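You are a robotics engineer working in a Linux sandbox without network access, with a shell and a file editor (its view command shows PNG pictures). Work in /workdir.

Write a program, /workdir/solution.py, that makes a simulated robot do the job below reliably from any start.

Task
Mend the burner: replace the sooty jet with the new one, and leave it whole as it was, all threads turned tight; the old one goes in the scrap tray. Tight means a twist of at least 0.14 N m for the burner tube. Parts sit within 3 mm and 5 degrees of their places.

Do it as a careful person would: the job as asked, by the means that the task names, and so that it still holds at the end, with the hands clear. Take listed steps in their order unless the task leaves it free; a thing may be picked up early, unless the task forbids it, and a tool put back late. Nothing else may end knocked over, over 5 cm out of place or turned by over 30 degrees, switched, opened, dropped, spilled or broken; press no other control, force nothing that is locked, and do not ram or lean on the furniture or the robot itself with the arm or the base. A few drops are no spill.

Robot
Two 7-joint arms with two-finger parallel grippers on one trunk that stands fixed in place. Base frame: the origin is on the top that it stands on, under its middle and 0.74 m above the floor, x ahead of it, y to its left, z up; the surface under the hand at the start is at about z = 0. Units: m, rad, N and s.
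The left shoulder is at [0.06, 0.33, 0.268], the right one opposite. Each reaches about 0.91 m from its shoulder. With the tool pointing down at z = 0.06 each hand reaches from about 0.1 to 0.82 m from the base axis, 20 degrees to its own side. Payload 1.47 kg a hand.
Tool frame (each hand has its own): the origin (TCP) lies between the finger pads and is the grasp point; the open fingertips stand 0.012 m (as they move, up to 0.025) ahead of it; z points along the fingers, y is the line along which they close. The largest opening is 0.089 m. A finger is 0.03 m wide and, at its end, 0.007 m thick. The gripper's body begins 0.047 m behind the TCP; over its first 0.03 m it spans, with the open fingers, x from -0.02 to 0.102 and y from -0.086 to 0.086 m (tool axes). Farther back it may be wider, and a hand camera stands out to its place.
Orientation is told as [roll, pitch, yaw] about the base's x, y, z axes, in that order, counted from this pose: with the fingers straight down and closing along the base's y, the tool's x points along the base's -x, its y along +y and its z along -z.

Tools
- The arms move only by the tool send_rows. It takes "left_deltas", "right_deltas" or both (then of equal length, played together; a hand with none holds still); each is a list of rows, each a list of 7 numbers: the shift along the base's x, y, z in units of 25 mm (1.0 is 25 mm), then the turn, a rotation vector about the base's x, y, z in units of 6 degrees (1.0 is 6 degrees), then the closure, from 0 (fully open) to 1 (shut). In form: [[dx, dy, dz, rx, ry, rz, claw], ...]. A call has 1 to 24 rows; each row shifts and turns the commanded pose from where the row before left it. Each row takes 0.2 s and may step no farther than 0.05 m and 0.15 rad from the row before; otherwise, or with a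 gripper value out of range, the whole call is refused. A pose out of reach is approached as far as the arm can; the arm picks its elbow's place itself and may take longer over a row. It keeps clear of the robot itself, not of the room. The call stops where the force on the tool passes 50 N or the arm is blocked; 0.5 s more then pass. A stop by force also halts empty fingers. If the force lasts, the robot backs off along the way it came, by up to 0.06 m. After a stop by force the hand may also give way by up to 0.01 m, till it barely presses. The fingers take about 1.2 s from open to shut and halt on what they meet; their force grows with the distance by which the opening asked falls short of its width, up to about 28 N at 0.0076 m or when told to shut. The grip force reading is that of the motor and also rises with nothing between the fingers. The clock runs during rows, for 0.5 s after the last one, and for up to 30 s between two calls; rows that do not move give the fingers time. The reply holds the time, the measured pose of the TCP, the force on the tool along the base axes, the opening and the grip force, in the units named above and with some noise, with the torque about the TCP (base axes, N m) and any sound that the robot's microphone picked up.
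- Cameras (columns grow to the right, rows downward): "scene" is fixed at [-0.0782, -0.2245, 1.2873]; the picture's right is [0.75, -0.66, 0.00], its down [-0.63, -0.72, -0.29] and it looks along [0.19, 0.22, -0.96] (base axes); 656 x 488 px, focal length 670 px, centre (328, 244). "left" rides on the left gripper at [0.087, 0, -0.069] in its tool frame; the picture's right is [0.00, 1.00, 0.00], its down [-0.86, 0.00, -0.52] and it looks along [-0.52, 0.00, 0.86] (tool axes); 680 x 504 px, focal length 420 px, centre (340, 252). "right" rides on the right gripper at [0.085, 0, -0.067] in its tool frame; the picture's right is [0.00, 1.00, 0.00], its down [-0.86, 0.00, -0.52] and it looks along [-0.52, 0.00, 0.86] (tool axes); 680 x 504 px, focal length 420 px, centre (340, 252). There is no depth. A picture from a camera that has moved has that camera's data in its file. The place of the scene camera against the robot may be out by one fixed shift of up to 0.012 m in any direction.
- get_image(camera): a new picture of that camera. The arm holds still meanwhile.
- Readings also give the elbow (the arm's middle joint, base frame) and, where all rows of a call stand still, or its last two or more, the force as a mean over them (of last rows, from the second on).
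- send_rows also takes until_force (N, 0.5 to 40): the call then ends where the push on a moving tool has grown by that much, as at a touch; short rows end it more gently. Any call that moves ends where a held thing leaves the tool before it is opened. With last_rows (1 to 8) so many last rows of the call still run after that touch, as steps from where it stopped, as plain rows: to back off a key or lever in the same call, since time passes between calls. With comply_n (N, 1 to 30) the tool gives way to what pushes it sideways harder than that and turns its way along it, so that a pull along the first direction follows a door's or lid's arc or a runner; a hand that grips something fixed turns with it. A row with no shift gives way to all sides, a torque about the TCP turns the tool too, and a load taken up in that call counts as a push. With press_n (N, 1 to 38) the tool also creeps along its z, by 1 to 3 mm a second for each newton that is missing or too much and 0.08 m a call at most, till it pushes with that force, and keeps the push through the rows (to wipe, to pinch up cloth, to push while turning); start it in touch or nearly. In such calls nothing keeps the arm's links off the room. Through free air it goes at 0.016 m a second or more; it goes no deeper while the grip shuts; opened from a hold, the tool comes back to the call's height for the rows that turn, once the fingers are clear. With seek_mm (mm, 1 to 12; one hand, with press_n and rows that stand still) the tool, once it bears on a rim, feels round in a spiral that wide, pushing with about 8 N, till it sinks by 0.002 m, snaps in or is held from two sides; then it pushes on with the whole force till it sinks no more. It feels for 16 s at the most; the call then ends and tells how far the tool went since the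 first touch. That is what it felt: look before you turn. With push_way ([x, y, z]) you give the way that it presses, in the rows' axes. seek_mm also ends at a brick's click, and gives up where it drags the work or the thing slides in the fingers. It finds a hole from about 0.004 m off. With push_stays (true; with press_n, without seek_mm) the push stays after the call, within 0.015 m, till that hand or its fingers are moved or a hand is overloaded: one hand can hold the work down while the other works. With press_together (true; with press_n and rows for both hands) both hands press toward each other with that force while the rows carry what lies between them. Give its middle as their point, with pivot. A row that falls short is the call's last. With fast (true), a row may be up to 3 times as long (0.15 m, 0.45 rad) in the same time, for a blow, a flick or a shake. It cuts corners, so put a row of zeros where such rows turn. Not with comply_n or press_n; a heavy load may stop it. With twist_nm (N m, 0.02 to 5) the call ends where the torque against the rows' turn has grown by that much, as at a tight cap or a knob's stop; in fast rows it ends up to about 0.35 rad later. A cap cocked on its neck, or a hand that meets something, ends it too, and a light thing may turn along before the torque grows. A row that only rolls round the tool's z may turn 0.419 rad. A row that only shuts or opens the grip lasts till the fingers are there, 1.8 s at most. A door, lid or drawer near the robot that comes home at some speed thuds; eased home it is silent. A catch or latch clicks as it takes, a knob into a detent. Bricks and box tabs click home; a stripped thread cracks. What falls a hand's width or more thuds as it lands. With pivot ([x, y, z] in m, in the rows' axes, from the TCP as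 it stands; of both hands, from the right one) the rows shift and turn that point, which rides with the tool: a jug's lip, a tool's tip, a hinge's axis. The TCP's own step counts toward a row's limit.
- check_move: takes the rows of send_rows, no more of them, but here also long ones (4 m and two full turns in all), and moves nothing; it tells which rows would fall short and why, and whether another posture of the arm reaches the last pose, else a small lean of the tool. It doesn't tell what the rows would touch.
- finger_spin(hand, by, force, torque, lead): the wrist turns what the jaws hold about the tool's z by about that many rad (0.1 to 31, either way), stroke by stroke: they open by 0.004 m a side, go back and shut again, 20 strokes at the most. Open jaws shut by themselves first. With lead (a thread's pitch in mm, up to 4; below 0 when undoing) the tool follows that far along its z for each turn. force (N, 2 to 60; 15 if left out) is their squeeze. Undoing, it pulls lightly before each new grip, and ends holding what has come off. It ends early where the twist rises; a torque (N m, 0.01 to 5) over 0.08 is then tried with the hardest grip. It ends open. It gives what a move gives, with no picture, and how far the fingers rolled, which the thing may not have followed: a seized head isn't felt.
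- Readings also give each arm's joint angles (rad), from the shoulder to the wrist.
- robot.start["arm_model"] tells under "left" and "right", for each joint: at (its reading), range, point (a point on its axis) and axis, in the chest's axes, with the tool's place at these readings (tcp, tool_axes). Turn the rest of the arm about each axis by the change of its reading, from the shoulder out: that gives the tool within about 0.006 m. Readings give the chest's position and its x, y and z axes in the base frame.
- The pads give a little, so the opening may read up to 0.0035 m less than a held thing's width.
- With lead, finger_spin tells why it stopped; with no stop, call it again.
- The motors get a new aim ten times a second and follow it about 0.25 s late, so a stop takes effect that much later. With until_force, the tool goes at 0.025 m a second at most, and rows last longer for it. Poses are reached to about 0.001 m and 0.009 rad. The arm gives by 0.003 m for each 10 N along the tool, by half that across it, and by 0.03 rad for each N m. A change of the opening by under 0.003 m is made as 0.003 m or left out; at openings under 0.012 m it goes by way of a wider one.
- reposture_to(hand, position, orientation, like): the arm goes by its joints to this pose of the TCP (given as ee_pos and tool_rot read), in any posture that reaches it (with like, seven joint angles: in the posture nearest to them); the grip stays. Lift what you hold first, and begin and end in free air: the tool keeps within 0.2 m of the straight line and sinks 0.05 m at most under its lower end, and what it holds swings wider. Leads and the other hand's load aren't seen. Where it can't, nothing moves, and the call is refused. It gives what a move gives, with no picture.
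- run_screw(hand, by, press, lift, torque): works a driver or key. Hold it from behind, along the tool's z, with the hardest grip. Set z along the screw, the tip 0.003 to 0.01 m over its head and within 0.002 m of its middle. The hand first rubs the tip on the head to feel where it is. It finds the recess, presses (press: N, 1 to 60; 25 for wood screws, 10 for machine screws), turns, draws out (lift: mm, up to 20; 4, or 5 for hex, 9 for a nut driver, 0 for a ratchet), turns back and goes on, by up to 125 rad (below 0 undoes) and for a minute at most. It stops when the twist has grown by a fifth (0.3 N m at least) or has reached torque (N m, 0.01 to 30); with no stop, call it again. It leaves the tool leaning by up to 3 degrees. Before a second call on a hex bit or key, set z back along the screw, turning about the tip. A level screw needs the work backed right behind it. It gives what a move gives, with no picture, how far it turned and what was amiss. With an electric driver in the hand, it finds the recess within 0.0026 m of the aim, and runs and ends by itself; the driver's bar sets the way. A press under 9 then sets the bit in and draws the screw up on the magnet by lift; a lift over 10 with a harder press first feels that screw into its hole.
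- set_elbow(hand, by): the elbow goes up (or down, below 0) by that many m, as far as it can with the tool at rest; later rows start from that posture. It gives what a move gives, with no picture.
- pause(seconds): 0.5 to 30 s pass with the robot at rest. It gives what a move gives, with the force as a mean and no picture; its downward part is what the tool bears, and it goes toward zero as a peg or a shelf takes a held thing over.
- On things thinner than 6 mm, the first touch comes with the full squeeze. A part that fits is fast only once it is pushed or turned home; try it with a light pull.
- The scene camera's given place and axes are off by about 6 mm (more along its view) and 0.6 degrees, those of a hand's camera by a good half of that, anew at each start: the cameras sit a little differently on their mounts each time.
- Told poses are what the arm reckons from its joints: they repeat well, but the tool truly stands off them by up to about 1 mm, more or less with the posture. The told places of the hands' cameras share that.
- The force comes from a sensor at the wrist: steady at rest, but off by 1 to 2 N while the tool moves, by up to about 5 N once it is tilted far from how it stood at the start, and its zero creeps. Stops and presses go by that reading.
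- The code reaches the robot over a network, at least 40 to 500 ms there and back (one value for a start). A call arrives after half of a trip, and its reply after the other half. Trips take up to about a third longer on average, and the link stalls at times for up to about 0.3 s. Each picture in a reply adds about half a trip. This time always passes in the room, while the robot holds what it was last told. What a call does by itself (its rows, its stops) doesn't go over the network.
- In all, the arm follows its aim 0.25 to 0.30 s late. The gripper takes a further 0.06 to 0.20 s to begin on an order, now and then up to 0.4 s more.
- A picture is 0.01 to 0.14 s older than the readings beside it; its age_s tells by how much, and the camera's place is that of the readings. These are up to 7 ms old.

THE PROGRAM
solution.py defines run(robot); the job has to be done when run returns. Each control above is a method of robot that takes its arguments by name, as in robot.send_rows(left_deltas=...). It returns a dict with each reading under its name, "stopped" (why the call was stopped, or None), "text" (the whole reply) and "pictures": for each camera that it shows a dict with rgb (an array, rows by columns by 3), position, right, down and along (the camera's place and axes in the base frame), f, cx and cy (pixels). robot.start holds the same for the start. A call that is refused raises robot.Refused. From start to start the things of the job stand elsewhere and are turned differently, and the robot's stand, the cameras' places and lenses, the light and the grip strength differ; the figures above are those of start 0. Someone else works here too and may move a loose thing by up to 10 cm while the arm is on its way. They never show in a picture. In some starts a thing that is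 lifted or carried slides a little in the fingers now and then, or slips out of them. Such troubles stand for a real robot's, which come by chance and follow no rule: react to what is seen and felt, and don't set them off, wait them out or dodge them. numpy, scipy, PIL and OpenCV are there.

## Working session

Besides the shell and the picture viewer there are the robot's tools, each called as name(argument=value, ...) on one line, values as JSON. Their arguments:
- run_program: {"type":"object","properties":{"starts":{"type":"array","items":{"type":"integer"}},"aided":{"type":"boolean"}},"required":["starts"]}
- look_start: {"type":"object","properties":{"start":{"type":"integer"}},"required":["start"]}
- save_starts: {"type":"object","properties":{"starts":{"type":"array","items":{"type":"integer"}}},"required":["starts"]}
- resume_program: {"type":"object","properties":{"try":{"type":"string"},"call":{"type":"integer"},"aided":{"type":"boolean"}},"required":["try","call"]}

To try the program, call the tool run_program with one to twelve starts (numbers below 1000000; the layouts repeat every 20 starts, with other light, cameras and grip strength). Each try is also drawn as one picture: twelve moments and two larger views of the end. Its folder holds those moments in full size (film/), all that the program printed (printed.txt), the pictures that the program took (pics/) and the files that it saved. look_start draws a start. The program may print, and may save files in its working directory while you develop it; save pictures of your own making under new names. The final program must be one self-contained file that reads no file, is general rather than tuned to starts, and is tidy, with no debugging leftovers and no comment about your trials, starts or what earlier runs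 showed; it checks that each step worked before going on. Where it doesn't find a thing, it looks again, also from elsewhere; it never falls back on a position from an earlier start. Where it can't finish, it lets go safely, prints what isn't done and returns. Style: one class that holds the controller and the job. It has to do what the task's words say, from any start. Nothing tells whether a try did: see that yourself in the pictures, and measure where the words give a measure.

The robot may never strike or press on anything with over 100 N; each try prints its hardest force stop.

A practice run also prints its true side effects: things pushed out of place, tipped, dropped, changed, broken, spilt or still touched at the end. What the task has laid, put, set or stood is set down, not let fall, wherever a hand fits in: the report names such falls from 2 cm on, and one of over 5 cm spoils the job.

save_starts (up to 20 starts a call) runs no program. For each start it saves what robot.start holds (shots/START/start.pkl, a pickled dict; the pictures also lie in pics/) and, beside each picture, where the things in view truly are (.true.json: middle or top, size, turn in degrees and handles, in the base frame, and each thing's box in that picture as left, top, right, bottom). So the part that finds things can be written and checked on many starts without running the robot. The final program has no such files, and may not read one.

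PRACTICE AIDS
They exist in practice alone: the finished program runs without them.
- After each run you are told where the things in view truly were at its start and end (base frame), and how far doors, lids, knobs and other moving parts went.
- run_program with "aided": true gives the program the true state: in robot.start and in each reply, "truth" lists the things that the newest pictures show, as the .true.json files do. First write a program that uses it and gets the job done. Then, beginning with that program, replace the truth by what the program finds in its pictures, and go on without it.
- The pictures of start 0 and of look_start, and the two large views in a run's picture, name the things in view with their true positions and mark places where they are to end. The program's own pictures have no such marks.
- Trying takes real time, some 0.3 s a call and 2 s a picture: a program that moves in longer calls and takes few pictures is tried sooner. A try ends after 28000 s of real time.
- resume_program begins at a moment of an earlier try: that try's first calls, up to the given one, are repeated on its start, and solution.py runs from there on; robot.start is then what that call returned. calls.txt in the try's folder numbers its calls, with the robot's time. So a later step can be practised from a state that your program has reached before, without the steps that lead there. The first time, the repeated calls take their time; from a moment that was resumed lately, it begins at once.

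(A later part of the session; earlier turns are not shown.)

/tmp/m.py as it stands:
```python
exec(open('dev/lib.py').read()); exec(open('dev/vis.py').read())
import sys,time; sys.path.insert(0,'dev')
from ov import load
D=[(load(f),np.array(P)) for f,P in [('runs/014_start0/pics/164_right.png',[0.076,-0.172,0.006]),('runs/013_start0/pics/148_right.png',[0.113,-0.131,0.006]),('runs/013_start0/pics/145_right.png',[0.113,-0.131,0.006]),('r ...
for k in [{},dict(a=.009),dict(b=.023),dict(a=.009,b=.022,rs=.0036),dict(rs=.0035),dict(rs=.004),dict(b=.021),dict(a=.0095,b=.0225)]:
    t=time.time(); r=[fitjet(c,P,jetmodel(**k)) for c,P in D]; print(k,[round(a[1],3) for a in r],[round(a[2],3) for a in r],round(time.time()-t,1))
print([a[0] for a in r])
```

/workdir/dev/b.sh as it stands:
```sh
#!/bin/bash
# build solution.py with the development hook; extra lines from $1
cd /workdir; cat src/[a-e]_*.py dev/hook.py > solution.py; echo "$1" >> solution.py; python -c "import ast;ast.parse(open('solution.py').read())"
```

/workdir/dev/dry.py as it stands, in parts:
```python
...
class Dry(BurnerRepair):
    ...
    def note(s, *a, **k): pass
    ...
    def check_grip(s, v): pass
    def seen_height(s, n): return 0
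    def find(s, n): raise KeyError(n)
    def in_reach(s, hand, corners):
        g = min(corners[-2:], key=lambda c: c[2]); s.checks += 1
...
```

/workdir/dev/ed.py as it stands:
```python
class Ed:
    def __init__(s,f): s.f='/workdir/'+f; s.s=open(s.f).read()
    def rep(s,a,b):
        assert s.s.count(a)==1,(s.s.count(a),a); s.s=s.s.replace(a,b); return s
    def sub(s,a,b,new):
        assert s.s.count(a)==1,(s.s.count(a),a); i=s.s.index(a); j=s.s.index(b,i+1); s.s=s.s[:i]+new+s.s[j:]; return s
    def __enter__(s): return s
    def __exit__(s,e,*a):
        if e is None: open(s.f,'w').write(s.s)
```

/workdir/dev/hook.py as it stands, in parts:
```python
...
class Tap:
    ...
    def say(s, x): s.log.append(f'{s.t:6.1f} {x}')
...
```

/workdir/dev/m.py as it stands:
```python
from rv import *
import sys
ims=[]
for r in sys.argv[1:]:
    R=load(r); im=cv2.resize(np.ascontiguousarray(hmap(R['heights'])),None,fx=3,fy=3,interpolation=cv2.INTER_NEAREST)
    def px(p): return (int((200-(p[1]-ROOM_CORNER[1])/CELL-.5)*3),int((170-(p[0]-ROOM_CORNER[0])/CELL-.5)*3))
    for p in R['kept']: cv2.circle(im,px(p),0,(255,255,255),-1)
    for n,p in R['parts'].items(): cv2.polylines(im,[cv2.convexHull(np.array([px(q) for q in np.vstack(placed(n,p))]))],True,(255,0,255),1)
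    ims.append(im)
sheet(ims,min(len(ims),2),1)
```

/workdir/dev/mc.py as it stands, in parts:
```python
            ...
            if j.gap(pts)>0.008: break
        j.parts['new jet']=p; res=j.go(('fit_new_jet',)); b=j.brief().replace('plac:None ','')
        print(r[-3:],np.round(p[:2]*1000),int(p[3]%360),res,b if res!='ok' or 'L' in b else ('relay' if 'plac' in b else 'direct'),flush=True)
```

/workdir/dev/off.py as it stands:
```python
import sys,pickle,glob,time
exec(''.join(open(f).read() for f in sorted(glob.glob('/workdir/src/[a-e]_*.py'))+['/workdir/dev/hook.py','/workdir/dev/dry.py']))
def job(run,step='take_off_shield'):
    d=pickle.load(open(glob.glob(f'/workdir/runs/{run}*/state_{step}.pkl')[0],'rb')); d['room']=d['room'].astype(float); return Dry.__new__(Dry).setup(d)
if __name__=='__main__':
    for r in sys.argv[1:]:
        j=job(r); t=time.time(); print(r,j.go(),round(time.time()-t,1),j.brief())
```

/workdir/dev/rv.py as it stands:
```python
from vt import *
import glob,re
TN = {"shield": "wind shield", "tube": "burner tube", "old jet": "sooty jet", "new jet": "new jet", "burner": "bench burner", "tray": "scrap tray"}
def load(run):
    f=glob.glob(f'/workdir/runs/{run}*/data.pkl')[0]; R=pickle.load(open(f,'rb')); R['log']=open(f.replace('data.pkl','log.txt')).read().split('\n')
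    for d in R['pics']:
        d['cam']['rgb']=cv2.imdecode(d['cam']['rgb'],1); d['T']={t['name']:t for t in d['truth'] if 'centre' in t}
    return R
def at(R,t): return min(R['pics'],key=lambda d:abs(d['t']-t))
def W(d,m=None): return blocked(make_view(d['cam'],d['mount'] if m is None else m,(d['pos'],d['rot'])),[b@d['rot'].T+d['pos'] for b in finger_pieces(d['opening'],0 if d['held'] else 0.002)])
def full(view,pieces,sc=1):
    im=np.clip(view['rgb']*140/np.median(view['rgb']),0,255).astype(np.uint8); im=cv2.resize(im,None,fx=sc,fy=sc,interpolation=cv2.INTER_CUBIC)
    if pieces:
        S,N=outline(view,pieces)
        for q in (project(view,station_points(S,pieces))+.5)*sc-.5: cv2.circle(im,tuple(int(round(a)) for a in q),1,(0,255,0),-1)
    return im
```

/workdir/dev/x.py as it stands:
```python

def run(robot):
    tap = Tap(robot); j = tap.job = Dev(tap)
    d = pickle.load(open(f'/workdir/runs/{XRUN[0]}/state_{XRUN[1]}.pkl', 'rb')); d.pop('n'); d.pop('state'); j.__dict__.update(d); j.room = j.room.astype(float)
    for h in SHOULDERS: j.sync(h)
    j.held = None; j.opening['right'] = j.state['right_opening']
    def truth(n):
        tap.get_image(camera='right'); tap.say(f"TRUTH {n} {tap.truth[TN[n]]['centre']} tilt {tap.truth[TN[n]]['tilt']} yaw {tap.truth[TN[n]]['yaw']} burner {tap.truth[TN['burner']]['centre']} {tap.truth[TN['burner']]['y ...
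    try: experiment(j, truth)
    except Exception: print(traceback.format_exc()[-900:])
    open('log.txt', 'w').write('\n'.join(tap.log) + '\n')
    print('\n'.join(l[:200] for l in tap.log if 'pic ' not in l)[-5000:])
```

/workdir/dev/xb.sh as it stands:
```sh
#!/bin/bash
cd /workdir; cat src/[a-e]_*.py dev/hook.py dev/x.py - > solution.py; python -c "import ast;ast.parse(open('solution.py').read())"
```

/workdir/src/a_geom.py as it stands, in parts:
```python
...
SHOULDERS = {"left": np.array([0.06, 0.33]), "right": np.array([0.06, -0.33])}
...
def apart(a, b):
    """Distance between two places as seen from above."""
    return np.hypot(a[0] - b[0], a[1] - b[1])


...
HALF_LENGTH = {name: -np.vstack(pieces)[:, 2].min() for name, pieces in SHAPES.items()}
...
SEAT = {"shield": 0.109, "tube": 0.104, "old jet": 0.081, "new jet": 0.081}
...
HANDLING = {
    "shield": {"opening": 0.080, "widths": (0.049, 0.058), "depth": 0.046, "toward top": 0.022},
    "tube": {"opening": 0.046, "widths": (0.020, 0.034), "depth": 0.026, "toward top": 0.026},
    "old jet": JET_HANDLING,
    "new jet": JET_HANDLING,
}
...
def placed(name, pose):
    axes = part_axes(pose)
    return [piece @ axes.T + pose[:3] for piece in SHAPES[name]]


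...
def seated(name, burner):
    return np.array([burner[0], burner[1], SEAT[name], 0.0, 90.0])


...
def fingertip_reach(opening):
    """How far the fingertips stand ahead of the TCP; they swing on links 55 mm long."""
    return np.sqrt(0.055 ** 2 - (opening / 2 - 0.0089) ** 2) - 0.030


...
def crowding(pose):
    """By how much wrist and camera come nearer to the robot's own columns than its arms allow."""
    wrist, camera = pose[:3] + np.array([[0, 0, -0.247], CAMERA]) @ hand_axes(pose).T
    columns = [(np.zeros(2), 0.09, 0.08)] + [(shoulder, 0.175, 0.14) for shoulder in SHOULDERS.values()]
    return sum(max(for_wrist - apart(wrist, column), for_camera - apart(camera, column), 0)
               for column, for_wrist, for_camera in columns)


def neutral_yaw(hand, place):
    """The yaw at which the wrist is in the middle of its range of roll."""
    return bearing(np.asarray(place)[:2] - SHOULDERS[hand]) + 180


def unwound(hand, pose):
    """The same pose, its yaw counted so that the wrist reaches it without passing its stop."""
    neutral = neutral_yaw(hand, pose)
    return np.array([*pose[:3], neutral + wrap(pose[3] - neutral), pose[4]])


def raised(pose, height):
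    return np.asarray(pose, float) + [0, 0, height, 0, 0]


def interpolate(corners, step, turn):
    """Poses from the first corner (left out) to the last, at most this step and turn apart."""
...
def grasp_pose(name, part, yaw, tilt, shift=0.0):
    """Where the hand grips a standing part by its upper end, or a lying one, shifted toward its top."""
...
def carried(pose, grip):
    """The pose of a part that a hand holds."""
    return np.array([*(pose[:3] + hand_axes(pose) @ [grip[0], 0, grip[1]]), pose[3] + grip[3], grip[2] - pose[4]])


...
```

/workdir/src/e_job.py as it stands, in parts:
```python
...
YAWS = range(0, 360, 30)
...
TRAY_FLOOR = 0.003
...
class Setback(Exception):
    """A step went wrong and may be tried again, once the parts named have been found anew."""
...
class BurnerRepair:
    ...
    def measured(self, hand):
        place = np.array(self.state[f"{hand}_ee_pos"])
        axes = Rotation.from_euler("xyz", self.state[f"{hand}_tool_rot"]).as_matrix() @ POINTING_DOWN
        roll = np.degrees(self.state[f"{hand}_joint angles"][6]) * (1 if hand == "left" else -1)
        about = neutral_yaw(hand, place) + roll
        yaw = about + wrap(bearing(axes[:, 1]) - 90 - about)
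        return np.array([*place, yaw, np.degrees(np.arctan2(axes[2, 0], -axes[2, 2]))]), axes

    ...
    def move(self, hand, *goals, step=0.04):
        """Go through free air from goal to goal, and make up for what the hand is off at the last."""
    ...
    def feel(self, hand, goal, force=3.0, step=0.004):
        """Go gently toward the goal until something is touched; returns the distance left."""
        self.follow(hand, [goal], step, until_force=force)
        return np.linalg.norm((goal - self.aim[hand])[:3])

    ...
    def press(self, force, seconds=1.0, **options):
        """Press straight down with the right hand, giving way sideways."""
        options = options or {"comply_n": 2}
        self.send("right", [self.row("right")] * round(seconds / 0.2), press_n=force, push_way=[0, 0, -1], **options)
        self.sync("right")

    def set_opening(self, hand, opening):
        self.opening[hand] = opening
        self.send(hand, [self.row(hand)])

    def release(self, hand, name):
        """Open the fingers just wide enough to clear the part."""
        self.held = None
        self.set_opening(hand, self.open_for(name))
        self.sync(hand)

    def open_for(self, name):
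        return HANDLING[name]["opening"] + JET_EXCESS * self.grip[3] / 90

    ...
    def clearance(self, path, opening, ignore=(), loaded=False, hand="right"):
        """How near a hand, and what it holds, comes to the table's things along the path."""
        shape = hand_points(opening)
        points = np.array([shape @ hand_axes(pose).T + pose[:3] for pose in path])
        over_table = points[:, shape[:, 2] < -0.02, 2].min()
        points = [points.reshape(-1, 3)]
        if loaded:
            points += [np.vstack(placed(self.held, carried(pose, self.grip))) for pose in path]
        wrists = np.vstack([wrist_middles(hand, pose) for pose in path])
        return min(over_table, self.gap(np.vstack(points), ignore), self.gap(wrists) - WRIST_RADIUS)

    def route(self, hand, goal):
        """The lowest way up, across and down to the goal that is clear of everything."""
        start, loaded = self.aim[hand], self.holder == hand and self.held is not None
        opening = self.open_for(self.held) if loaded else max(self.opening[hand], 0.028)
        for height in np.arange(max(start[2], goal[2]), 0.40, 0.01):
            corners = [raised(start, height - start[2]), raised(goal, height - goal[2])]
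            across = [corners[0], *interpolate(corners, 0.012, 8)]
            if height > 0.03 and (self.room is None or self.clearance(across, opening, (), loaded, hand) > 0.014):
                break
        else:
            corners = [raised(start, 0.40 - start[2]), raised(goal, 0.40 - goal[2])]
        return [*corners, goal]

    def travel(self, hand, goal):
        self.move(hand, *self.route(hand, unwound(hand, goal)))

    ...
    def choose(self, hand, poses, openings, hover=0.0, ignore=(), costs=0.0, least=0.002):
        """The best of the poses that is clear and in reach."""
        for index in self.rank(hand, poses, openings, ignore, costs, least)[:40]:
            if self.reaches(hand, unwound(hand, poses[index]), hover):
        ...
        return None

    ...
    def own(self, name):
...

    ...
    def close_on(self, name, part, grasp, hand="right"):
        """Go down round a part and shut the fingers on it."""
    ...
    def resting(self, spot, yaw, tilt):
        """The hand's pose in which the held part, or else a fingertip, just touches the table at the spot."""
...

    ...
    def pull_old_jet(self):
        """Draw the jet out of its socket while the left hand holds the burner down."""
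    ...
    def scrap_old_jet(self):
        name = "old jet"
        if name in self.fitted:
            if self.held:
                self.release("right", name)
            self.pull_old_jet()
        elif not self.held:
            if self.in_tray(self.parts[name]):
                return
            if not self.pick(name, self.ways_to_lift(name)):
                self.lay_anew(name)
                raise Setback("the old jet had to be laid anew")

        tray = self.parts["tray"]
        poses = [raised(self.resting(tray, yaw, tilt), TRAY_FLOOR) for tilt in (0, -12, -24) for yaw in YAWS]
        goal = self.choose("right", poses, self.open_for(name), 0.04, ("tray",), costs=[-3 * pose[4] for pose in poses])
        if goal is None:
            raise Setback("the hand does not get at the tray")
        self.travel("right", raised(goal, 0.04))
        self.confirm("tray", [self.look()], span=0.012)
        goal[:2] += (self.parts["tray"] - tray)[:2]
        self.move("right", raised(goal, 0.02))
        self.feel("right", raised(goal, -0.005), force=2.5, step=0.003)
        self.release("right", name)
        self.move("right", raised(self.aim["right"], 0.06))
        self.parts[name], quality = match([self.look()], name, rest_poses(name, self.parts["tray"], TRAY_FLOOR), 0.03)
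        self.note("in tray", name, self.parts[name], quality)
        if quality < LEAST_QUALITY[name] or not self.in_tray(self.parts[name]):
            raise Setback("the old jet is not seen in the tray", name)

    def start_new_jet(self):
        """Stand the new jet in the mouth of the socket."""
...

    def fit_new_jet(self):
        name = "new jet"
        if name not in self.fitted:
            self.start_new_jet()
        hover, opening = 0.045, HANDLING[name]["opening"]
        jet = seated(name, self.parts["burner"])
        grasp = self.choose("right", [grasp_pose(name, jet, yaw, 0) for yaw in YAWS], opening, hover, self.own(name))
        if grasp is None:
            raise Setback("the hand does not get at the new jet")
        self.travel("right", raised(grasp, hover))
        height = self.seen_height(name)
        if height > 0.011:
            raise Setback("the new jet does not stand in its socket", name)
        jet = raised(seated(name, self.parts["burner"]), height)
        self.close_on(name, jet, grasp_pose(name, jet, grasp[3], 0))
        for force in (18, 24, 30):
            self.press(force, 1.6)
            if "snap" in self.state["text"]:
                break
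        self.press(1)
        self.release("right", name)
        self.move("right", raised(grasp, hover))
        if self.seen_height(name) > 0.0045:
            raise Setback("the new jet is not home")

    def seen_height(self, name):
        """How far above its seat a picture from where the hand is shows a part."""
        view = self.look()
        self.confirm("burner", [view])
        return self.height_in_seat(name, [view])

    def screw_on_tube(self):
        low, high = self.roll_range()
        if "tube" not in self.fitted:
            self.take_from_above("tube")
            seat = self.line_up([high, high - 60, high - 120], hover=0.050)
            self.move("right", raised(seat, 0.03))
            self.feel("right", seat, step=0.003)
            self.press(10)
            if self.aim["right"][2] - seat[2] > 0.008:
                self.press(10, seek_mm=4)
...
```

```bash
cd /workdir; dev/xb.sh <<'E'
XRUN=('043_start140','screw_on_tube')
def experiment(j, truth):
    name='new jet'; j.parts['burner'][:2]=[0.2864,0.0435]; jet=raised(seated(name,j.parts['burner']),0.006)
    g=unwound('right',grasp_pose(name,jet,neutral_yaw('right',jet)-90,0)); j.opening['right']=0.0; j.move('right',raised(g,0.04)); truth(name)
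    top=raised(g,0.015+0.081+fingertip_reach(0)-g[2]); j.move('right',raised(top,0.016)); j.feel('right',raised(top,-0.004),force=2.5,step=0.002); j.press(3); j.robot.say(f'height {(j.aim["right"][2]-top[2])*1000:.1f}'); truth(name)
    for f in (12,16,20):
        j.press(f,1.4); truth(name)
        if 'snap' in j.state['text']: break
    j.press(3); j.robot.say(f'height {(j.aim["right"][2]-top[2])*1000:.1f}'); j.move('right',raised(g,0.04)); truth(name)
E
```

```text
(no output)
```

resume_program(try="043_start140", call=170, aided=true)

```text
start 140: the program ran to its end; ended at 278 s after 17 calls; force stops 0; side effects: none; picture: runs/046_start140/film.png
truly, at the start (base frame, m): wind shield middle [0.285, 0.045, 0.109], turned -90.0 degrees; new jet middle [0.113, -0.131, 0.006], turned -45.0 degrees; burner tube middle [0.285, 0.045, 0.104], turned -90.0 degrees; scrap tray top [0.215, 0.205, 0.004], turned -90.0 degrees; small gas can middle [0.265, -0.235, 0.07], turned -90.0 degrees; bench burner middle [0.285, 0.045, 0.038], turned -90.0 degrees; burner leaflet middle [0.538, 0.105, 0.133], turned -84.0 degrees; scrap tray middle [0.215, 0.205, 0.009], turned -90.0 degrees; thumbtack middle [0.195, -0.355, 0.016], turned -90.0 degrees; refill leaflet middle [0.564, -0.445, 0.133], turned -90.0 degrees
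truly, at the end (base frame, m): wind shield middle [0.123, 0.05, 0.051], turned -40.0 degrees; new jet middle [0.286, 0.044, 0.086], turned 61.0 degrees; burner tube middle [0.23, -0.03, 0.04], turned 125.0 degrees; sooty jet middle [0.21, 0.23, 0.01], turned 38.0 degrees; scrap tray top [0.215, 0.206, 0.004], turned -90.0 degrees; bench burner middle [0.286, 0.044, 0.038], turned -89.0 degrees; scrap tray middle [0.215, 0.206, 0.009], turned -90.0 degrees; burner leaflet middle [0.538, 0.105, 0.133], turned -84.0 degrees; small gas can middle [0.265, -0.235, 0.07], turned -90.0 degrees
 262.8 r n13  p=[286.2  43.8 151.1] r=[  0.2   0.  148.5] F=[0.0, 0.0, -0.4] Tz=0.03 op=0.0 q7=96 
 262.8 TRUTH new jet [0.286, 0.044, 0.087] tilt 1 yaw 61.0 burner [0.286, 0.044, 0.038] -89.0
 263.7 r n1  p=[285.9  44.7 135.8] r=[  0.2   0.  148.6] F=[0.2, -0.2, -0.2] Tz=0.02 op=0.0 q7=99 
 264.5 r n1  p=[286.1  43.3 136.7] r=[  0.1   0.1 148.7] F=[-0.3, 0.1, -0.2] Tz=0.02 op=0.0 q7=99 
 266.6 r n10 {'until_force': 2.5} p=[286.5  42.5 125.8] r=[ -0.3   0.  149.1] F=[-0.3, -0.2, -0.1] Tz=0.02 op=0.0 q7=100 stopped in row 7 (right hand): the force on the tool changed by as much as was 
 268.2 r n5 {'press_n': 3, 'comply_n': 2} p=[286.7  43.9 125.5] r=[ -0.4   0.  149.2] F=[0.3, 0.0, 2.3] Tz=0.02 op=0.0 q7=100 
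 268.2 height 5.2
 268.2 TRUTH new jet [0.286, 0.045, 0.087] tilt 4 yaw 61.0 burner [0.286, 0.044, 0.038] -89.0
 270.3 r n7 {'press_n': 12, 'comply_n': 2} p=[288.3  45.2 124.9] r=[ -0.7   0.  149.2] F=[-0.3, -0.5, 11.4] Tz=0.02 op=0.0 q7=100 
 270.3 TRUTH new jet [0.287, 0.046, 0.086] tilt 8 yaw 61.0 burner [0.286, 0.044, 0.038] -89.0
 272.4 r n7 {'press_n': 16, 'comply_n': 2} p=[288.6  45.7 124.7] r=[ -0.7   0.  149.2] F=[-0.7, -1.6, 16.4] Tz=0.02 op=0.0 q7=101 
 272.4 TRUTH new jet [0.287, 0.046, 0.086] tilt 10 yaw 61.0 burner [0.286, 0.044, 0.038] -89.0
 274.6 r n7 {'press_n': 20, 'comply_n': 2} p=[288.7  46.1 124.5] r=[ -1.1   0.  149.2] F=[0.2, 0.8, 17.3] Tz=0.02 op=0.0 q7=100 
 274.6 TRUTH new jet [0.287, 0.046, 0.086] tilt 11 yaw 61.0 burner [0.286, 0.044, 0.038] -89.0
 276.3 r n5 {'press_n': 3, 'comply_n': 2} p=[286.8  42.3 124.9] r=[ -0.5   0.  149.1] F=[-0.1, -0.2, 4.7] Tz=0.01 op=0.0 q7=100 
 276.3 height 4.6
 277.3 r n1  p=[285.7  42.7 149.3] r=[  0.2   0.  148.6] F=[-0.1, 0.1, -0.1] Tz=0.01 op=0.0 q7=97 
 278.1 r n1  p=[286.2  43.7 151.4] r=[  0.2   0.  148.6] F=[-0.1, 0.0, -0.5] Tz=0.02 op=0.0 q7=97 
 278.1 TRUTH new jet [0.286, 0.044, 0.086] tilt 0 yaw 61.0 burner [0.286, 0.044, 0.038] -89.0
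```

```bash
cd /workdir; python - <<'E'
import pickle,glob,numpy as np
from scipy.spatial.transform import Rotation as R
f=sorted(glob.glob('shots/*/start.pkl'))[0]; s=pickle.load(open(f,'rb'))
for h in ('left','right'):
    m=s['arm_model'][h]; J=m['joints'] if 'joints' in m else m
    print(h, type(J), list(m.keys()) if isinstance(m,dict) else '')
    J=[j for j in (J if isinstance(J,list) else J.values()) if isinstance(j,dict)]
    a5,a6,a7=(np.array(J[i]['axis']) for i in (4,5,6)); a7z=R.from_rotvec(-J[5]['at']*a6).apply(a7)
    print(a5@a7z,[np.round(np.degrees(j['range'])) for j in J])
E
```

```text
left <class 'dict'> ['at', 'range', 'point', 'axis', 'slides', 'tcp', 'tool_axes']Traceback (most recent call last):
  File "<stdin>", line 8, in <module>
  File "<stdin>", line 8, in <genexpr>
IndexError: list index out of range
```

```bash
cd /workdir; python - <<'E'
import pickle,glob,numpy as np
from scipy.spatial.transform import Rotation as R
f=sorted(glob.glob('shots/*/start.pkl'))[0]; s=pickle.load(open(f,'rb'))
for h in ('left','right'):
    m=s['arm_model'][h]; a5,a6,a7=(np.array(m['axis'][i]) for i in (4,5,6)); a7z=R.from_rotvec(-m['at'][5]*a6).apply(a7)
    print(h,a5@a7z,np.round(np.degrees(m['range'])).tolist(), a7, np.round(np.degrees(m['at'])))
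E
python - <<'E'
import sys; sys.path.insert(0,'/workdir/dev')
from ed import Ed
with Ed('src/a_geom.py') as e:
    e.rep('''def neutral_yaw(''','''def in_the_open(pose):
    """The pose, moved toward the middle of the table until the hand can turn without meeting the robot."""
    for place in np.linspace(pose[:2], [0.28, 0.0], 21):
        if np.hypot(*place) > 0.15 and all(apart(place, shoulder) > 0.23 for shoulder in SHOULDERS.values()):
            break
    return np.array([*place, *pose[2:]])


def neutral_yaw(''')
with Ed('src/e_job.py') as e:
    e.rep('''        roll = np.degrees(self.state[f"{hand}_joint angles"][6]) * (1 if hand == "left" else -1)
''','''        joints = np.degrees(self.state[f"{hand}_joint angles"])
        roll = (joints[4] + joints[6]) * (1 if hand == "left" else -1)
''')
    e.rep('''        points = [points.reshape(-1, 3)]
        if loaded:
            points += [np.vstack(placed(self.held, carried(pose, self.grip))) for pose in path]
''','''        points = [points.reshape(-1, 3)]
        if loaded:
            points.append(np.vstack([piece for pose in path for piece in placed(self.held, carried(pose, self.grip))]))
            over_table = min(over_table, points[1][:, 2].min())
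''')
    e.sub('''        for height in np.arange(max(start[2], goal[2]), 0.40, 0.01):''','''    def travel(''','''        for height in np.arange(max(min(start[2], goal[2]), 0.05), 0.41, 0.01):
            first, last = (raised(pose, max(height - pose[2], 0)) for pose in (start, goal))
            corners = [first, in_the_open(first), in_the_open(last), last] if abs(last - first)[3:].max() > 20 else [first, last]
            if self.room is None or self.clearance([first, *interpolate(corners, 0.012, 8)], opening, (), loaded, hand) > 0.014:
                break
        return [*corners, goal]

''')
    e.rep('''        poses = [raised(self.resting(tray, yaw, tilt), TRAY_FLOOR) for tilt in (0, -12, -24) for yaw in YAWS]
        goal = self.choose("right", poses, self.open_for(name), 0.04, ("tray",), costs=[-3 * pose[4] for pose in poses])
''','''        poses = [raised(self.resting(tray, yaw, tilt), TRAY_FLOOR) for tilt in (0, -12, 15, -24, 30, 45) for yaw in YAWS]
        goal = self.choose("right", poses, self.open_for(name), 0.04, ("tray",), [3 * abs(pose[4]) for pose in poses])
''')
    e.sub('''    def fit_new_jet(self):''','''    def seen_height(''','''    def fit_new_jet(self):
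        """Press the jet home, with the pads across the way in which the arm gives, so that it stays straight."""
        name = "new jet"
        if name not in self.fitted:
            self.start_new_jet()
        hover, opening = 0.045, HANDLING[name]["opening"]
        jet, turns = seated(name, self.parts["burner"]), np.arange(-165, 166, 15)
        grasp = self.choose("right", [grasp_pose(name, jet, neutral_yaw("right", jet) + turn, 0) for turn in turns],
                            opening, hover, self.own(name), costs=12.0 * abs(abs(turns) - 90))
        if grasp is None:
            raise Setback("the hand does not get at the new jet")
        self.opening["right"] = opening
        self.travel("right", raised(grasp, hover))
        height = self.seen_height(name)
        if height > 0.011:
            raise Setback("the new jet does not stand in its socket", name)
        jet = raised(seated(name, self.parts["burner"]), height)
        self.close_on(name, jet, grasp_pose(name, jet, grasp[3], 0))
        for force in (13, 17, 22, 28):
            self.press(force, 1.6)
            if "snap" in self.state["text"]:
                break
        self.press(1)
        self.release("right", name)
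        self.move("right", raised(grasp, hover))
        if self.seen_height(name) > 0.011:
            raise Setback("the new jet does not stand in its socket", name)
        if self.felt_height(name) > 0.002:
            raise Setback("the new jet is not home")

    def felt_height(self, name):
        """How far above its seat a part is, by a touch of the shut fingers on its top."""
        top = SEAT[name] + HALF_LENGTH[name] + fingertip_reach(0)
        touch = np.array([*self.parts["burner"][:2], top, *self.aim["right"][3:]])
        self.set_opening("right", 0.0)
        self.move("right", raised(touch, 0.012))
        self.feel("right", raised(touch, -0.002), force=2.5, step=0.002)
        height = self.aim["right"][2] - top
        self.note("felt", None, None, height * 1000)
        self.move("right", raised(touch, 0.025))
        return height

''')
with Ed('dev/dry.py') as e:
    e.rep("    def seen_height(s, n): return 0\n","    def seen_height(s, n): return 0\n    def felt_height(s, n): return 0\n")
E
grep -n "self.grip is\|self.grip\[" src/e_job.py | head; cd dev; python off.py 040_start120 040_start122 040_start126 041_start133 | sed 's/plac:None //g'
```

```text
left 1.000024233787337 [[-175.0, 175.0], [-116.0, 118.0], [-175.0, 175.0], [-3.0, 181.0], [-175.0, 175.0], [-95.0, 178.0], [-175.0, 175.0]] [ 3.e-04 -2.e-04  1.e+00] [  38.  -36.  -21.  132.  -12.   82. -158.]
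right 0.9999765944088772 [[-175.0, 175.0], [-116.0, 118.0], [-175.0, 175.0], [-3.0, 181.0], [-175.0, 175.0], [-95.0, 178.0], [-175.0, 175.0]] [ 0.      0.0021 -1.    ] [  36.   -9.    4.  119.    1.   71. -141.]
84:        least, most = np.array(HANDLING[name]["widths"]) + JET_EXCESS * self.grip[3] / 90 * np.array([0.5, 1])
140:        return HANDLING[name]["opening"] + JET_EXCESS * self.grip[3] / 90
479:            if self.held and self.holder == "right" and 38 < self.grip[2] < 110:
504:        self.set_down([self.place_to_lay(min(wrap(self.grip[2] - 90 * (pitch > 45), 180), 55))])
528:        self.set_down([(spot, yaw, self.grip[2] - 90) for spot in spots for yaw in yaws])
561:        while not self.held or abs(self.grip[2] - 90) > 15:
571:            return holding(self.grip, seated(name, self.parts["burner"]), yaw, self.grip[2] - 90)
040_start120 ok 6.7 | pick(284,45,-29,0)84 set_(180,10,9,0)21 | pick(284,45,-132,0)57 set_(390,160,135,0)26 | get_(286,40,-134,-12)34 scra(214,204,-134,0)24 | pick:None pick(111,-132,-46,-15)3 plac(378,-119,-64,-15)14 set_(378,-119,-64,-15)14 pick(372,-115,-64,45)22 line(301,28,-101,-45)27 fit_(284,45,-90,0)42 | pick(390,160,124,0)28 line(284,45,132,0)71 | pick(180,10,-101,0)24 line(284,45,-79,0)81
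040_start122 ok 5.0 | pick(235,95,52,0)105 set_(170,30,22,0)7 | pick(235,95,-132,0)38 set_(390,-60,160,0)16 | get_(235,89,-152,-12)20 scra(168,252,-109,-12)20 | pick:None pick(245,174,25,15)13 plac(311,240,-66,15)16 set_(311,240,-66,15)16 pick(310,231,24,45)11 line(246,115,-7,-45)38 fit_(235,95,-90,0)22 | pick(390,-60,-129,0)13 line(235,95,12,0)43 | pick(170,30,17,0)6 line(235,95,17,0)109
040_start126 ok 4.1 | pick(335,144,120,0)23 set_(220,110,110,0)53 | pick(335,144,84,0)7 set_(180,0,122,0)23 | get_:None get_:None get_:None get_:None get_:None get_(333,139,-165,-12)-3 scra(264,310,-132,0)28 | pick(69,148,22,45)9 line(328,167,43,-45)26 fit_(335,144,90,0)13 | pick(180,0,80,0)26 line(335,144,132,0)24 | pick(220,110,80,0)36 line(335,144,120,0)23
041_start133 ok 5.7 | pick(236,144,-130,0)13 set_(160,-70,51,0)30 | pick(236,144,-24,0)19 set_(470,-20,140,0)7 | get_(237,139,-149,-12)5 scra(82,93,-117,15)7 | pick(283,-9,100,45)7 line(242,167,5,-45)20 fit_(236,144,90,0)37 | pick(470,-20,143,0)13 line(236,144,132,0)42 | pick(160,-70,51,0)30 line(236,144,140,0)33
```

```bash
cd /workdir; dev/b.sh ""
```

```text
(no output)
```

run_program(starts=[142,146,144,147,149,151], aided=true)

```text
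start 142: the program ran to its end; ended at 250 s after 274 calls; force stops 0; side effects: none; picture: runs/047_start142/film.png
truly, at the start (base frame, m): wind shield middle [0.235, 0.095, 0.109], turned -90.0 degrees; new jet middle [0.245, 0.173, 0.006], turned 110.0 degrees; burner tube middle [0.235, 0.095, 0.104], turned -90.0 degrees; scrap tray top [0.165, 0.255, 0.004], turned -90.0 degrees; burner leaflet middle [0.487, 0.201, 0.133], turned -95.0 degrees; bench burner middle [0.235, 0.095, 0.038], turned -90.0 degrees; small gas can middle [0.215, -0.185, 0.07], turned -90.0 degrees
truly, at the end (base frame, m): wind shield middle [0.17, 0.03, 0.051], turned 0.0 degrees; new jet middle [0.245, 0.173, 0.006], turned 110.0 degrees; burner tube middle [0.249, -0.049, 0.04], turned 125.0 degrees; sooty jet middle [0.29, -0.08, 0.015], turned -30.0 degrees; scrap tray top [0.165, 0.255, 0.004], turned -90.0 degrees; small gas can middle [0.215, -0.185, 0.07], turned -90.0 degrees; bench burner middle [0.235, 0.095, 0.038], turned -89.0 degrees; thumbtack middle [0.145, -0.265, 0.016], turned -90.0 degrees; thumbtack middle [0.145, -0.305, 0.016], turned -90.0 degrees; burner leaflet middle [0.487, 0.201, 0.133], turned -95.0 degrees
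Setback: the hand does not get at the tray.
Setback: the hand does not get at the tray.
Setback: the hand does not get at the tray.
Setback: the hand does not get at the tray.
Setback: the hand does not get at the tray.
Setback: the hand does not get at the tray.
Setback: the hand does not get at the tray.
Setback: the hand does not get at the tray.
Setback: the hand does not get at the tray.
Setback: the hand does not get at the tray.
Setback: the hand does not get at the tray.
Setback: the hand does not get at the tray.
Not done: put the sooty jet in the scrap tray; fit the new jet; screw the burner tube on tight; put the wind shield back.
t 249.5

start 146: the program ran to its end; ended at 421 s after 302 calls; force stops 0; side effects: none; picture: runs/047_start146/film.png
truly, at the start (base frame, m): wind shield middle [0.335, 0.145, 0.109], turned -90.0 degrees; new jet middle [0.066, 0.158, 0.006], turned 38.0 degrees; burner tube middle [0.335, 0.145, 0.104], turned -90.0 degrees; scrap tray top [0.265, 0.305, 0.004], turned -90.0 degrees; burner leaflet middle [0.509, 0.117, 0.133], turned -89.0 degrees; small gas can middle [0.315, -0.135, 0.07], turned -90.0 degrees; bench burner middle [0.335, 0.145, 0.038], turned -90.0 degrees; scrap tray middle [0.265, 0.305, 0.009], turned -90.0 degrees; thumbtack middle [0.245, -0.215, 0.016], turned -90.0 degrees
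truly, at the end (base frame, m): wind shield middle [0.334, 0.144, 0.109], turned -88.0 degrees; burner tube middle [0.334, 0.143, 0.104], turned -39.0 degrees; sooty jet middle [0.259, 0.326, 0.01], turned -135.0 degrees; scrap tray top [0.265, 0.305, 0.004], turned -90.0 degrees; burner leaflet middle [0.509, 0.117, 0.133], turned -89.0 degrees; bench burner middle [0.334, 0.143, 0.038], turned -90.0 degrees; scrap tray middle [0.265, 0.305, 0.009], turned -90.0 degrees; small gas can middle [0.315, -0.135, 0.07], turned -90.0 degrees
The burner is mended.
t 420.4

start 144: the program ran to its end; ended at 892 s after 479 calls; force stops 0; side effects: none; picture: runs/047_start144/film.png
truly, at the start (base frame, m): wind shield middle [0.285, 0.045, 0.109], turned -90.0 degrees; new jet middle [0.079, -0.051, 0.006], turned -153.0 degrees; burner tube middle [0.285, 0.045, 0.104], turned -90.0 degrees; scrap tray top [0.215, 0.205, 0.004], turned -90.0 degrees; burner leaflet middle [0.53, 0.017, 0.133], turned -85.0 degrees; scrap tray middle [0.215, 0.205, 0.009], turned -90.0 degrees; bench burner middle [0.285, 0.045, 0.038], turned -90.0 degrees; small gas can middle [0.265, -0.235, 0.07], turned -90.0 degrees
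truly, at the end (base frame, m): wind shield middle [0.199, -0.01, 0.051], turned -65.0 degrees; new jet middle [0.079, -0.051, 0.006], turned -153.0 degrees; burner tube middle [0.17, 0.049, 0.04], turned 97.0 degrees; sooty jet middle [0.207, 0.224, 0.01], turned -124.0 degrees; scrap tray top [0.215, 0.205, 0.004], turned -90.0 degrees; small gas can middle [0.265, -0.235, 0.07], turned -90.0 degrees; thumbtack middle [0.195, -0.355, 0.016], turned -90.0 degrees; thumbtack middle [0.195, -0.395, 0.016], turned -90.0 degrees; thumbtack middle [0.195, -0.315, 0.016], turned -90.0 degrees; refill leaflet middle [0.564, -0.445, 0.133], turned -90.0 degrees; middling adapter nozzle middle [0.195, -0.44, 0.02], turned -90.0 degrees; thick adapter nozzle middle [0.195, -0.48, 0.02], turned -90.0 degrees; empty lighter middle [0.337, -0.635, 0.007], turned 3.0 degrees; empty lighter middle [0.261, -0.635, 0.007], turned -5.0 degrees; empty lighter middle [0.199, -0.635, 0.007], turned 6.0 degrees
Setback: neither hand gets at the new jet.
Setback: neither hand gets at the new jet.
Setback: neither hand gets at the new jet.
Setback: neither hand gets at the new jet.
Setback: neither hand gets at the new jet.
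Setback: neither hand gets at the new jet.
Setback: neither hand gets at the new jet.
Setback: neither hand gets at the new jet.
Setback: neither hand gets at the new jet.
Setback: neither hand gets at the new jet.
Setback: neither hand gets at the new jet.
Setback: neither hand gets at the new jet.
Not done: fit the new jet; screw the burner tube on tight; put the wind shield back.
t 892.1

start 147: the program ran to its end; ended at 415 s after 295 calls; force stops 0; side effects: none; picture: runs/047_start147/film.png
truly, at the start (base frame, m): wind shield middle [0.335, 0.145, 0.109], turned -90.0 degrees; new jet middle [0.082, 0.141, 0.006], turned 170.0 degrees; burner tube middle [0.335, 0.145, 0.104], turned -90.0 degrees; scrap tray top [0.265, 0.305, 0.004], turned -90.0 degrees; burner leaflet middle [0.561, 0.114, 0.133], turned -90.0 degrees; small gas can middle [0.315, -0.135, 0.07], turned -90.0 degrees; bench burner middle [0.335, 0.145, 0.038], turned -90.0 degrees; scrap tray middle [0.265, 0.305, 0.009], turned -90.0 degrees
truly, at the end (base frame, m): wind shield middle [0.23, 0.11, 0.051], turned -65.0 degrees; new jet middle [0.334, 0.144, 0.081], turned -121.0 degrees; burner tube middle [0.28, 0.071, 0.04], turned 95.0 degrees; sooty jet middle [0.264, 0.303, 0.019], turned -90.0 degrees; scrap tray top [0.265, 0.305, 0.004], turned -90.0 degrees; bench burner middle [0.334, 0.144, 0.038], turned -90.0 degrees; small gas can middle [0.315, -0.135, 0.07], turned -90.0 degrees; burner leaflet middle [0.561, 0.114, 0.133], turned -90.0 degrees; scrap tray middle [0.265, 0.305, 0.009], turned -90.0 degrees
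Setback: the old jet is not seen in the tray.
Setback: the tube cannot be brought over the burner.
Setback: the tube cannot be brought over the burner.
Setback: the tube cannot be brought over the burner.
Setback: the tube cannot be brought over the burner.
Setback: the tube cannot be brought over the burner.
Setback: the tube cannot be brought over the burner.
Setback: the tube cannot be brought over the burner.
Setback: the tube cannot be brought over the burner.
Setback: the tube cannot be brought over the burner.
Setback: the tube cannot be brought over the burner.
Setback: the tube cannot be brought over the burner.
Setback: the tube cannot be brought over the burner.
Not done: screw the burner tube on tight; put the wind shield back.
t 414.4

start 149: the program ran to its end; ended at 420 s after 272 calls; force stops 0; side effects: none; picture: runs/047_start149/film.png
truly, at the start (base frame, m): wind shield middle [0.235, 0.145, 0.109], turned -90.0 degrees; new jet middle [0.208, 0.053, 0.006], turned -87.0 degrees; burner tube middle [0.235, 0.145, 0.104], turned -90.0 degrees; scrap tray top [0.105, 0.101, 0.004], turned 51.0 degrees; burner leaflet middle [0.477, 0.26, 0.133], turned -84.0 degrees; small gas can middle [0.215, -0.135, 0.07], turned -90.0 degrees; bench burner middle [0.235, 0.145, 0.038], turned -90.0 degrees; refill leaflet middle [0.514, -0.345, 0.133], turned -90.0 degrees
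truly, at the end (base frame, m): wind shield middle [0.237, 0.141, 0.109], turned -85.0 degrees; burner tube middle [0.236, 0.141, 0.104], turned 144.0 degrees; sooty jet middle [0.086, 0.105, 0.01], turned -115.0 degrees; scrap tray top [0.105, 0.101, 0.004], turned 51.0 degrees; bench burner middle [0.236, 0.141, 0.038], turned -87.0 degrees; scrap tray middle [0.105, 0.101, 0.009], turned 51.0 degrees; burner leaflet middle [0.477, 0.26, 0.133], turned -84.0 degrees; small gas can middle [0.215, -0.135, 0.07], turned -90.0 degrees
The burner is mended.
t 419.5

start 151: the program ran to its end; ended at 1091 s after 688 calls; force stops 5, the hardest at 56 N; side effects: none; picture: runs/047_start151/film.png
truly, at the start (base frame, m): wind shield middle [0.285, 0.045, 0.109], turned -90.0 degrees; new jet middle [0.19, 0.121, 0.006], turned -23.0 degrees; burner tube middle [0.285, 0.045, 0.104], turned -90.0 degrees; scrap tray top [0.215, 0.205, 0.004], turned -90.0 degrees; burner leaflet middle [0.531, 0.095, 0.133], turned -86.0 degrees; bench burner middle [0.285, 0.045, 0.038], turned -90.0 degrees; scrap tray middle [0.215, 0.205, 0.009], turned -90.0 degrees
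truly, at the end (base frame, m): wind shield middle [0.279, 0.04, 0.109], turned 149.0 degrees; burner tube middle [0.28, 0.04, 0.104], turned -40.0 degrees; sooty jet middle [0.197, 0.212, 0.01], turned -121.0 degrees; scrap tray top [0.215, 0.205, 0.004], turned -90.0 degrees; bench burner middle [0.28, 0.04, 0.038], turned -88.0 degrees; burner leaflet middle [0.531, 0.095, 0.133], turned -86.0 degrees; scrap tray middle [0.215, 0.205, 0.009], turned -90.0 degrees; small gas can middle [0.265, -0.235, 0.07], turned -90.0 degrees
Setback: the new jet does not stand in its socket.
Setback: the new jet does not stand in its socket.
Setback: the right hand did not get where it was sent.
Setback: the right hand did not get where it was sent.
Setback: the right hand did not get where it was sent.
Setback: the right hand did not get where it was sent.
Setback: the right hand did not get where it was sent.
Setback: the right hand did not get where it was sent.
Setback: the right hand did not get where it was sent.
Setback: the fingers met something on the way down to the new jet.
Setback: the new jet is not where it was.
Setback: the tube is not where it was.
The burner is mended.
t 1091.2
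```

```bash
cd /workdir; cat > dev/l.sh <<'E'
#!/bin/bash
# all calls of a run: dev/l.sh 032 start from to ; checks shortened
awk -v a=${3:-0} -v b=${4:-99999} '$1>=a && $1<=b && $2!="pic"' /workdir/runs/$1_start$2/log.txt | sed -E "s/ +/ /g; s/\[ /[/g; s/check: (right|left) hand would fall short: row ([0-9]+)[0-9, ]* \(row [0-9]+: the arm (would meet the |is )?/x\1 r\2 /; s/; (no clear|another).*//; s/short by //; s/'//g; s/stopped in row ([0-9]+) \((right|left) hand\): the force on the tool changed.*/touch r\1/; s/hand out of reach, approached as far as the arm can://" | cut -c1-${W:-190}
E
dev/l.sh 047 142 185 206 | head -60 | cut -c1-120; cd dev; python - <<'E'
from off import *
j=job('047_start142','scrap_old_jet'); name='old jet'
j.pull_old_jet(); tray=j.parts['tray']; print(j.parts)
for tilt in (0,-12,15,-24,30,45):
    o=[]
    for yaw in YAWS:
        p=unwound('right',raised(j.resting(tray,yaw,tilt),TRAY_FLOOR)); o.append(f"{yaw}:{j.clearance([raised(p,u) for u in (0,.02,.05,.1)],0.028,('tray',))*1000:.0f}/{crowding(p)*1000:.0f}")
    print(tilt,' '.join(o))
E
python m.py 047_start142 047_start144
```

```text
 185.3 r n5 {until_force: 3.0} p=[235.8 90.5 104.1] r=[-0.1 -12. 94.7] F=[-0.2, -0.5, 0.1] Tz=-0.02 op=28.5 q7=137 
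 186.8 r n1 p=[235.5 90.5 104.3] r=[-0.1 -12.1 94.7] F=[-1.4, -0.6, 0.4] Tz=0.0 op=13.7 q7=137 
 189.0 r n8 p=[235.7 90.8 134.5] r=[-0.1 -12.1 94.7] F=[-0.4, -0.3, -0.8] Tz=-0.03 op=13.7 q7=144 heard: pop
 190.3 l n1 p=[238.9 102.1 63.3] r=[0.1 -41.9 -114.7] F=[0.1, -0.1, -0.6] Tz=-0.02 op=88.9 q7=33 
 191.6 l n3 p=[271.1 173.3 150.1] r=[0.3 -41.8 -114.7] F=[0.2, 0.3, -0.8] Tz=-0.02 op=88.9 q7=41 
 194.6 l n12 p=[249. 580.3 330.6] r=[-0.1 -0.3 -127.4] F=[-0.1, 0.2, -0.3] Tz=0.01 op=88.9 q7=6 
 194.6 xright r6 other arm; 0.017 m and 0.0 rad
 194.6 xright r3 other arm; 0.029 m and 0.0 rad
 194.6 xright r7 other arm; 0.012 m and 0.0 rad
 194.6 xright r2 other arm; 0.035 m and 0.0 rad
 194.6 xright r5 other arm; 0.021 m and 0.0 rad
 194.6 xright r3 other arm; 0.061 m and 0.0 rad
 194.6 xright r2 other arm; 0.068 m and 0.0 rad
 194.6 xright r4 other arm; 0.051 m and 0.0 rad
 194.6 xright r4 other arm; 0.064 m and 0.0 rad
 194.6 xright r7 other arm; 0.055 m and 0.0 rad
 194.6 xright r7 other arm; 0.079 m and 0.0 rad
 194.6 #! the hand does not get at the tray
 201.9 r n21 p=[204.4 -4. 276.9] r=[0. -0.1 -114.3] F=[0.4, -0.5, -0.2] Tz=-0.03 op=13.7 q7=20 
 201.9 xright r6 other arm; 0.012 m and 0.0 rad
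 201.9 xright r7 other arm; 0.017 m and 0.0 rad
 201.9 xright r4 other arm; 0.029 m and 0.0 rad
 201.9 xright r5 other arm; 0.035 m and 0.0 rad
 201.9 xright r3 other arm; 0.021 m and 0.0 rad
 201.9 xright r4 other arm; 0.061 m and 0.0 rad
 201.9 xright r3 other arm; 0.067 m and 0.0 rad
 201.9 xright r3 other arm; 0.051 m and 0.0 rad
 201.9 xright r4 other arm; 0.045 m and 0.0 rad
 201.9 xright r5 other arm; 0.053 m and 0.0 rad
 201.9 xright r3 other arm; 0.053 m and 0.0 rad
 201.9 #! the hand does not get at the tray
 205.3 r n1 p=[205.1 -5. 278.6] r=[0. -0.1 -113.9] F=[0.6, -0.2, -0.5] Tz=-0.03 op=13.7 q7=20 
 205.3 xright r6 other arm; 0.012 m and 0.0 rad
 205.3 xright r7 other arm; 0.019 m and 0.0 rad
 205.3 xright r4 other arm; 0.029 m and 0.0 rad
 205.3 xright r5 other arm; 0.035 m and 0.0 rad
 205.3 xright r3 other arm; 0.021 m and 0.0 rad
 205.3 xright r4 other arm; 0.061 m and 0.0 rad
 205.3 xright r3 other arm; 0.067 m and 0.0 rad
 205.3 xright r3 other arm; 0.051 m and 0.0 rad
 205.3 xright r5 other arm; 0.053 m and 0.0 rad
 205.3 xright r4 other arm; 0.045 m and 0.0 rad
 205.3 xright r3 other arm; 0.053 m and 0.0 rad
 205.3 #! the hand does not get at the tray
{'burner': array([ 0.2,  0.1,  0. ,  0. , 90. ]), 'tray': array([ 0.2,  0.3,  0. ,  0.3, 90. ]), 'new jet': array([0.2, 0.2, 0. , 3.7, 0. ]), 'shield': array([ 0.2,  0. ,  0.1,  1.5, 90. ]), 'tube': array([  0.2,  -0. ,   0. , 354.4,  90. ])}
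0 0:-5/62 30:-3/46 60:-5/46 90:-3/46 120:5/46 150:9/46 180:5/46 210:3/46 240:-5/46 270:-3/46 300:3/78 330:-3/96
-12 0:-5/85 30:-3/57 60:-3/29 90:-3/6 120:3/0 150:6/0 180:-3/0 210:-3/14 240:-3/39 270:-3/68 300:-9/94 330:-5/112
15 0:-3/52 30:-3/22 60:-3/34 90:-3/70 120:-3/104 150:-5/115 180:-3/92 210:-5/56 240:-3/22 270:-3/34 300:-3/61 330:-3/69
-24 0:-9/99 30:-6/44 60:-3/0 90:-3/0 120:-3/0 150:7/0 180:7/0 210:-3/0 240:-3/14 270:-5/65 300:-24/121 330:-23/153
30 0:3/32 30:-3/20 60:-3/5 90:-3/54 120:-37/119 150:-34/160 180:-12/94 210:-6/31 240:-3/11 270:-3/25 300:-3/36 330:3/39
45 0:-3/7 30:-3/9 60:-3/11 90:-38/19 120:-97/84 150:-84/111 180:-33/60 210:-9/13 240:3/10 270:-3/8 300:-3/6 330:-3/6
```

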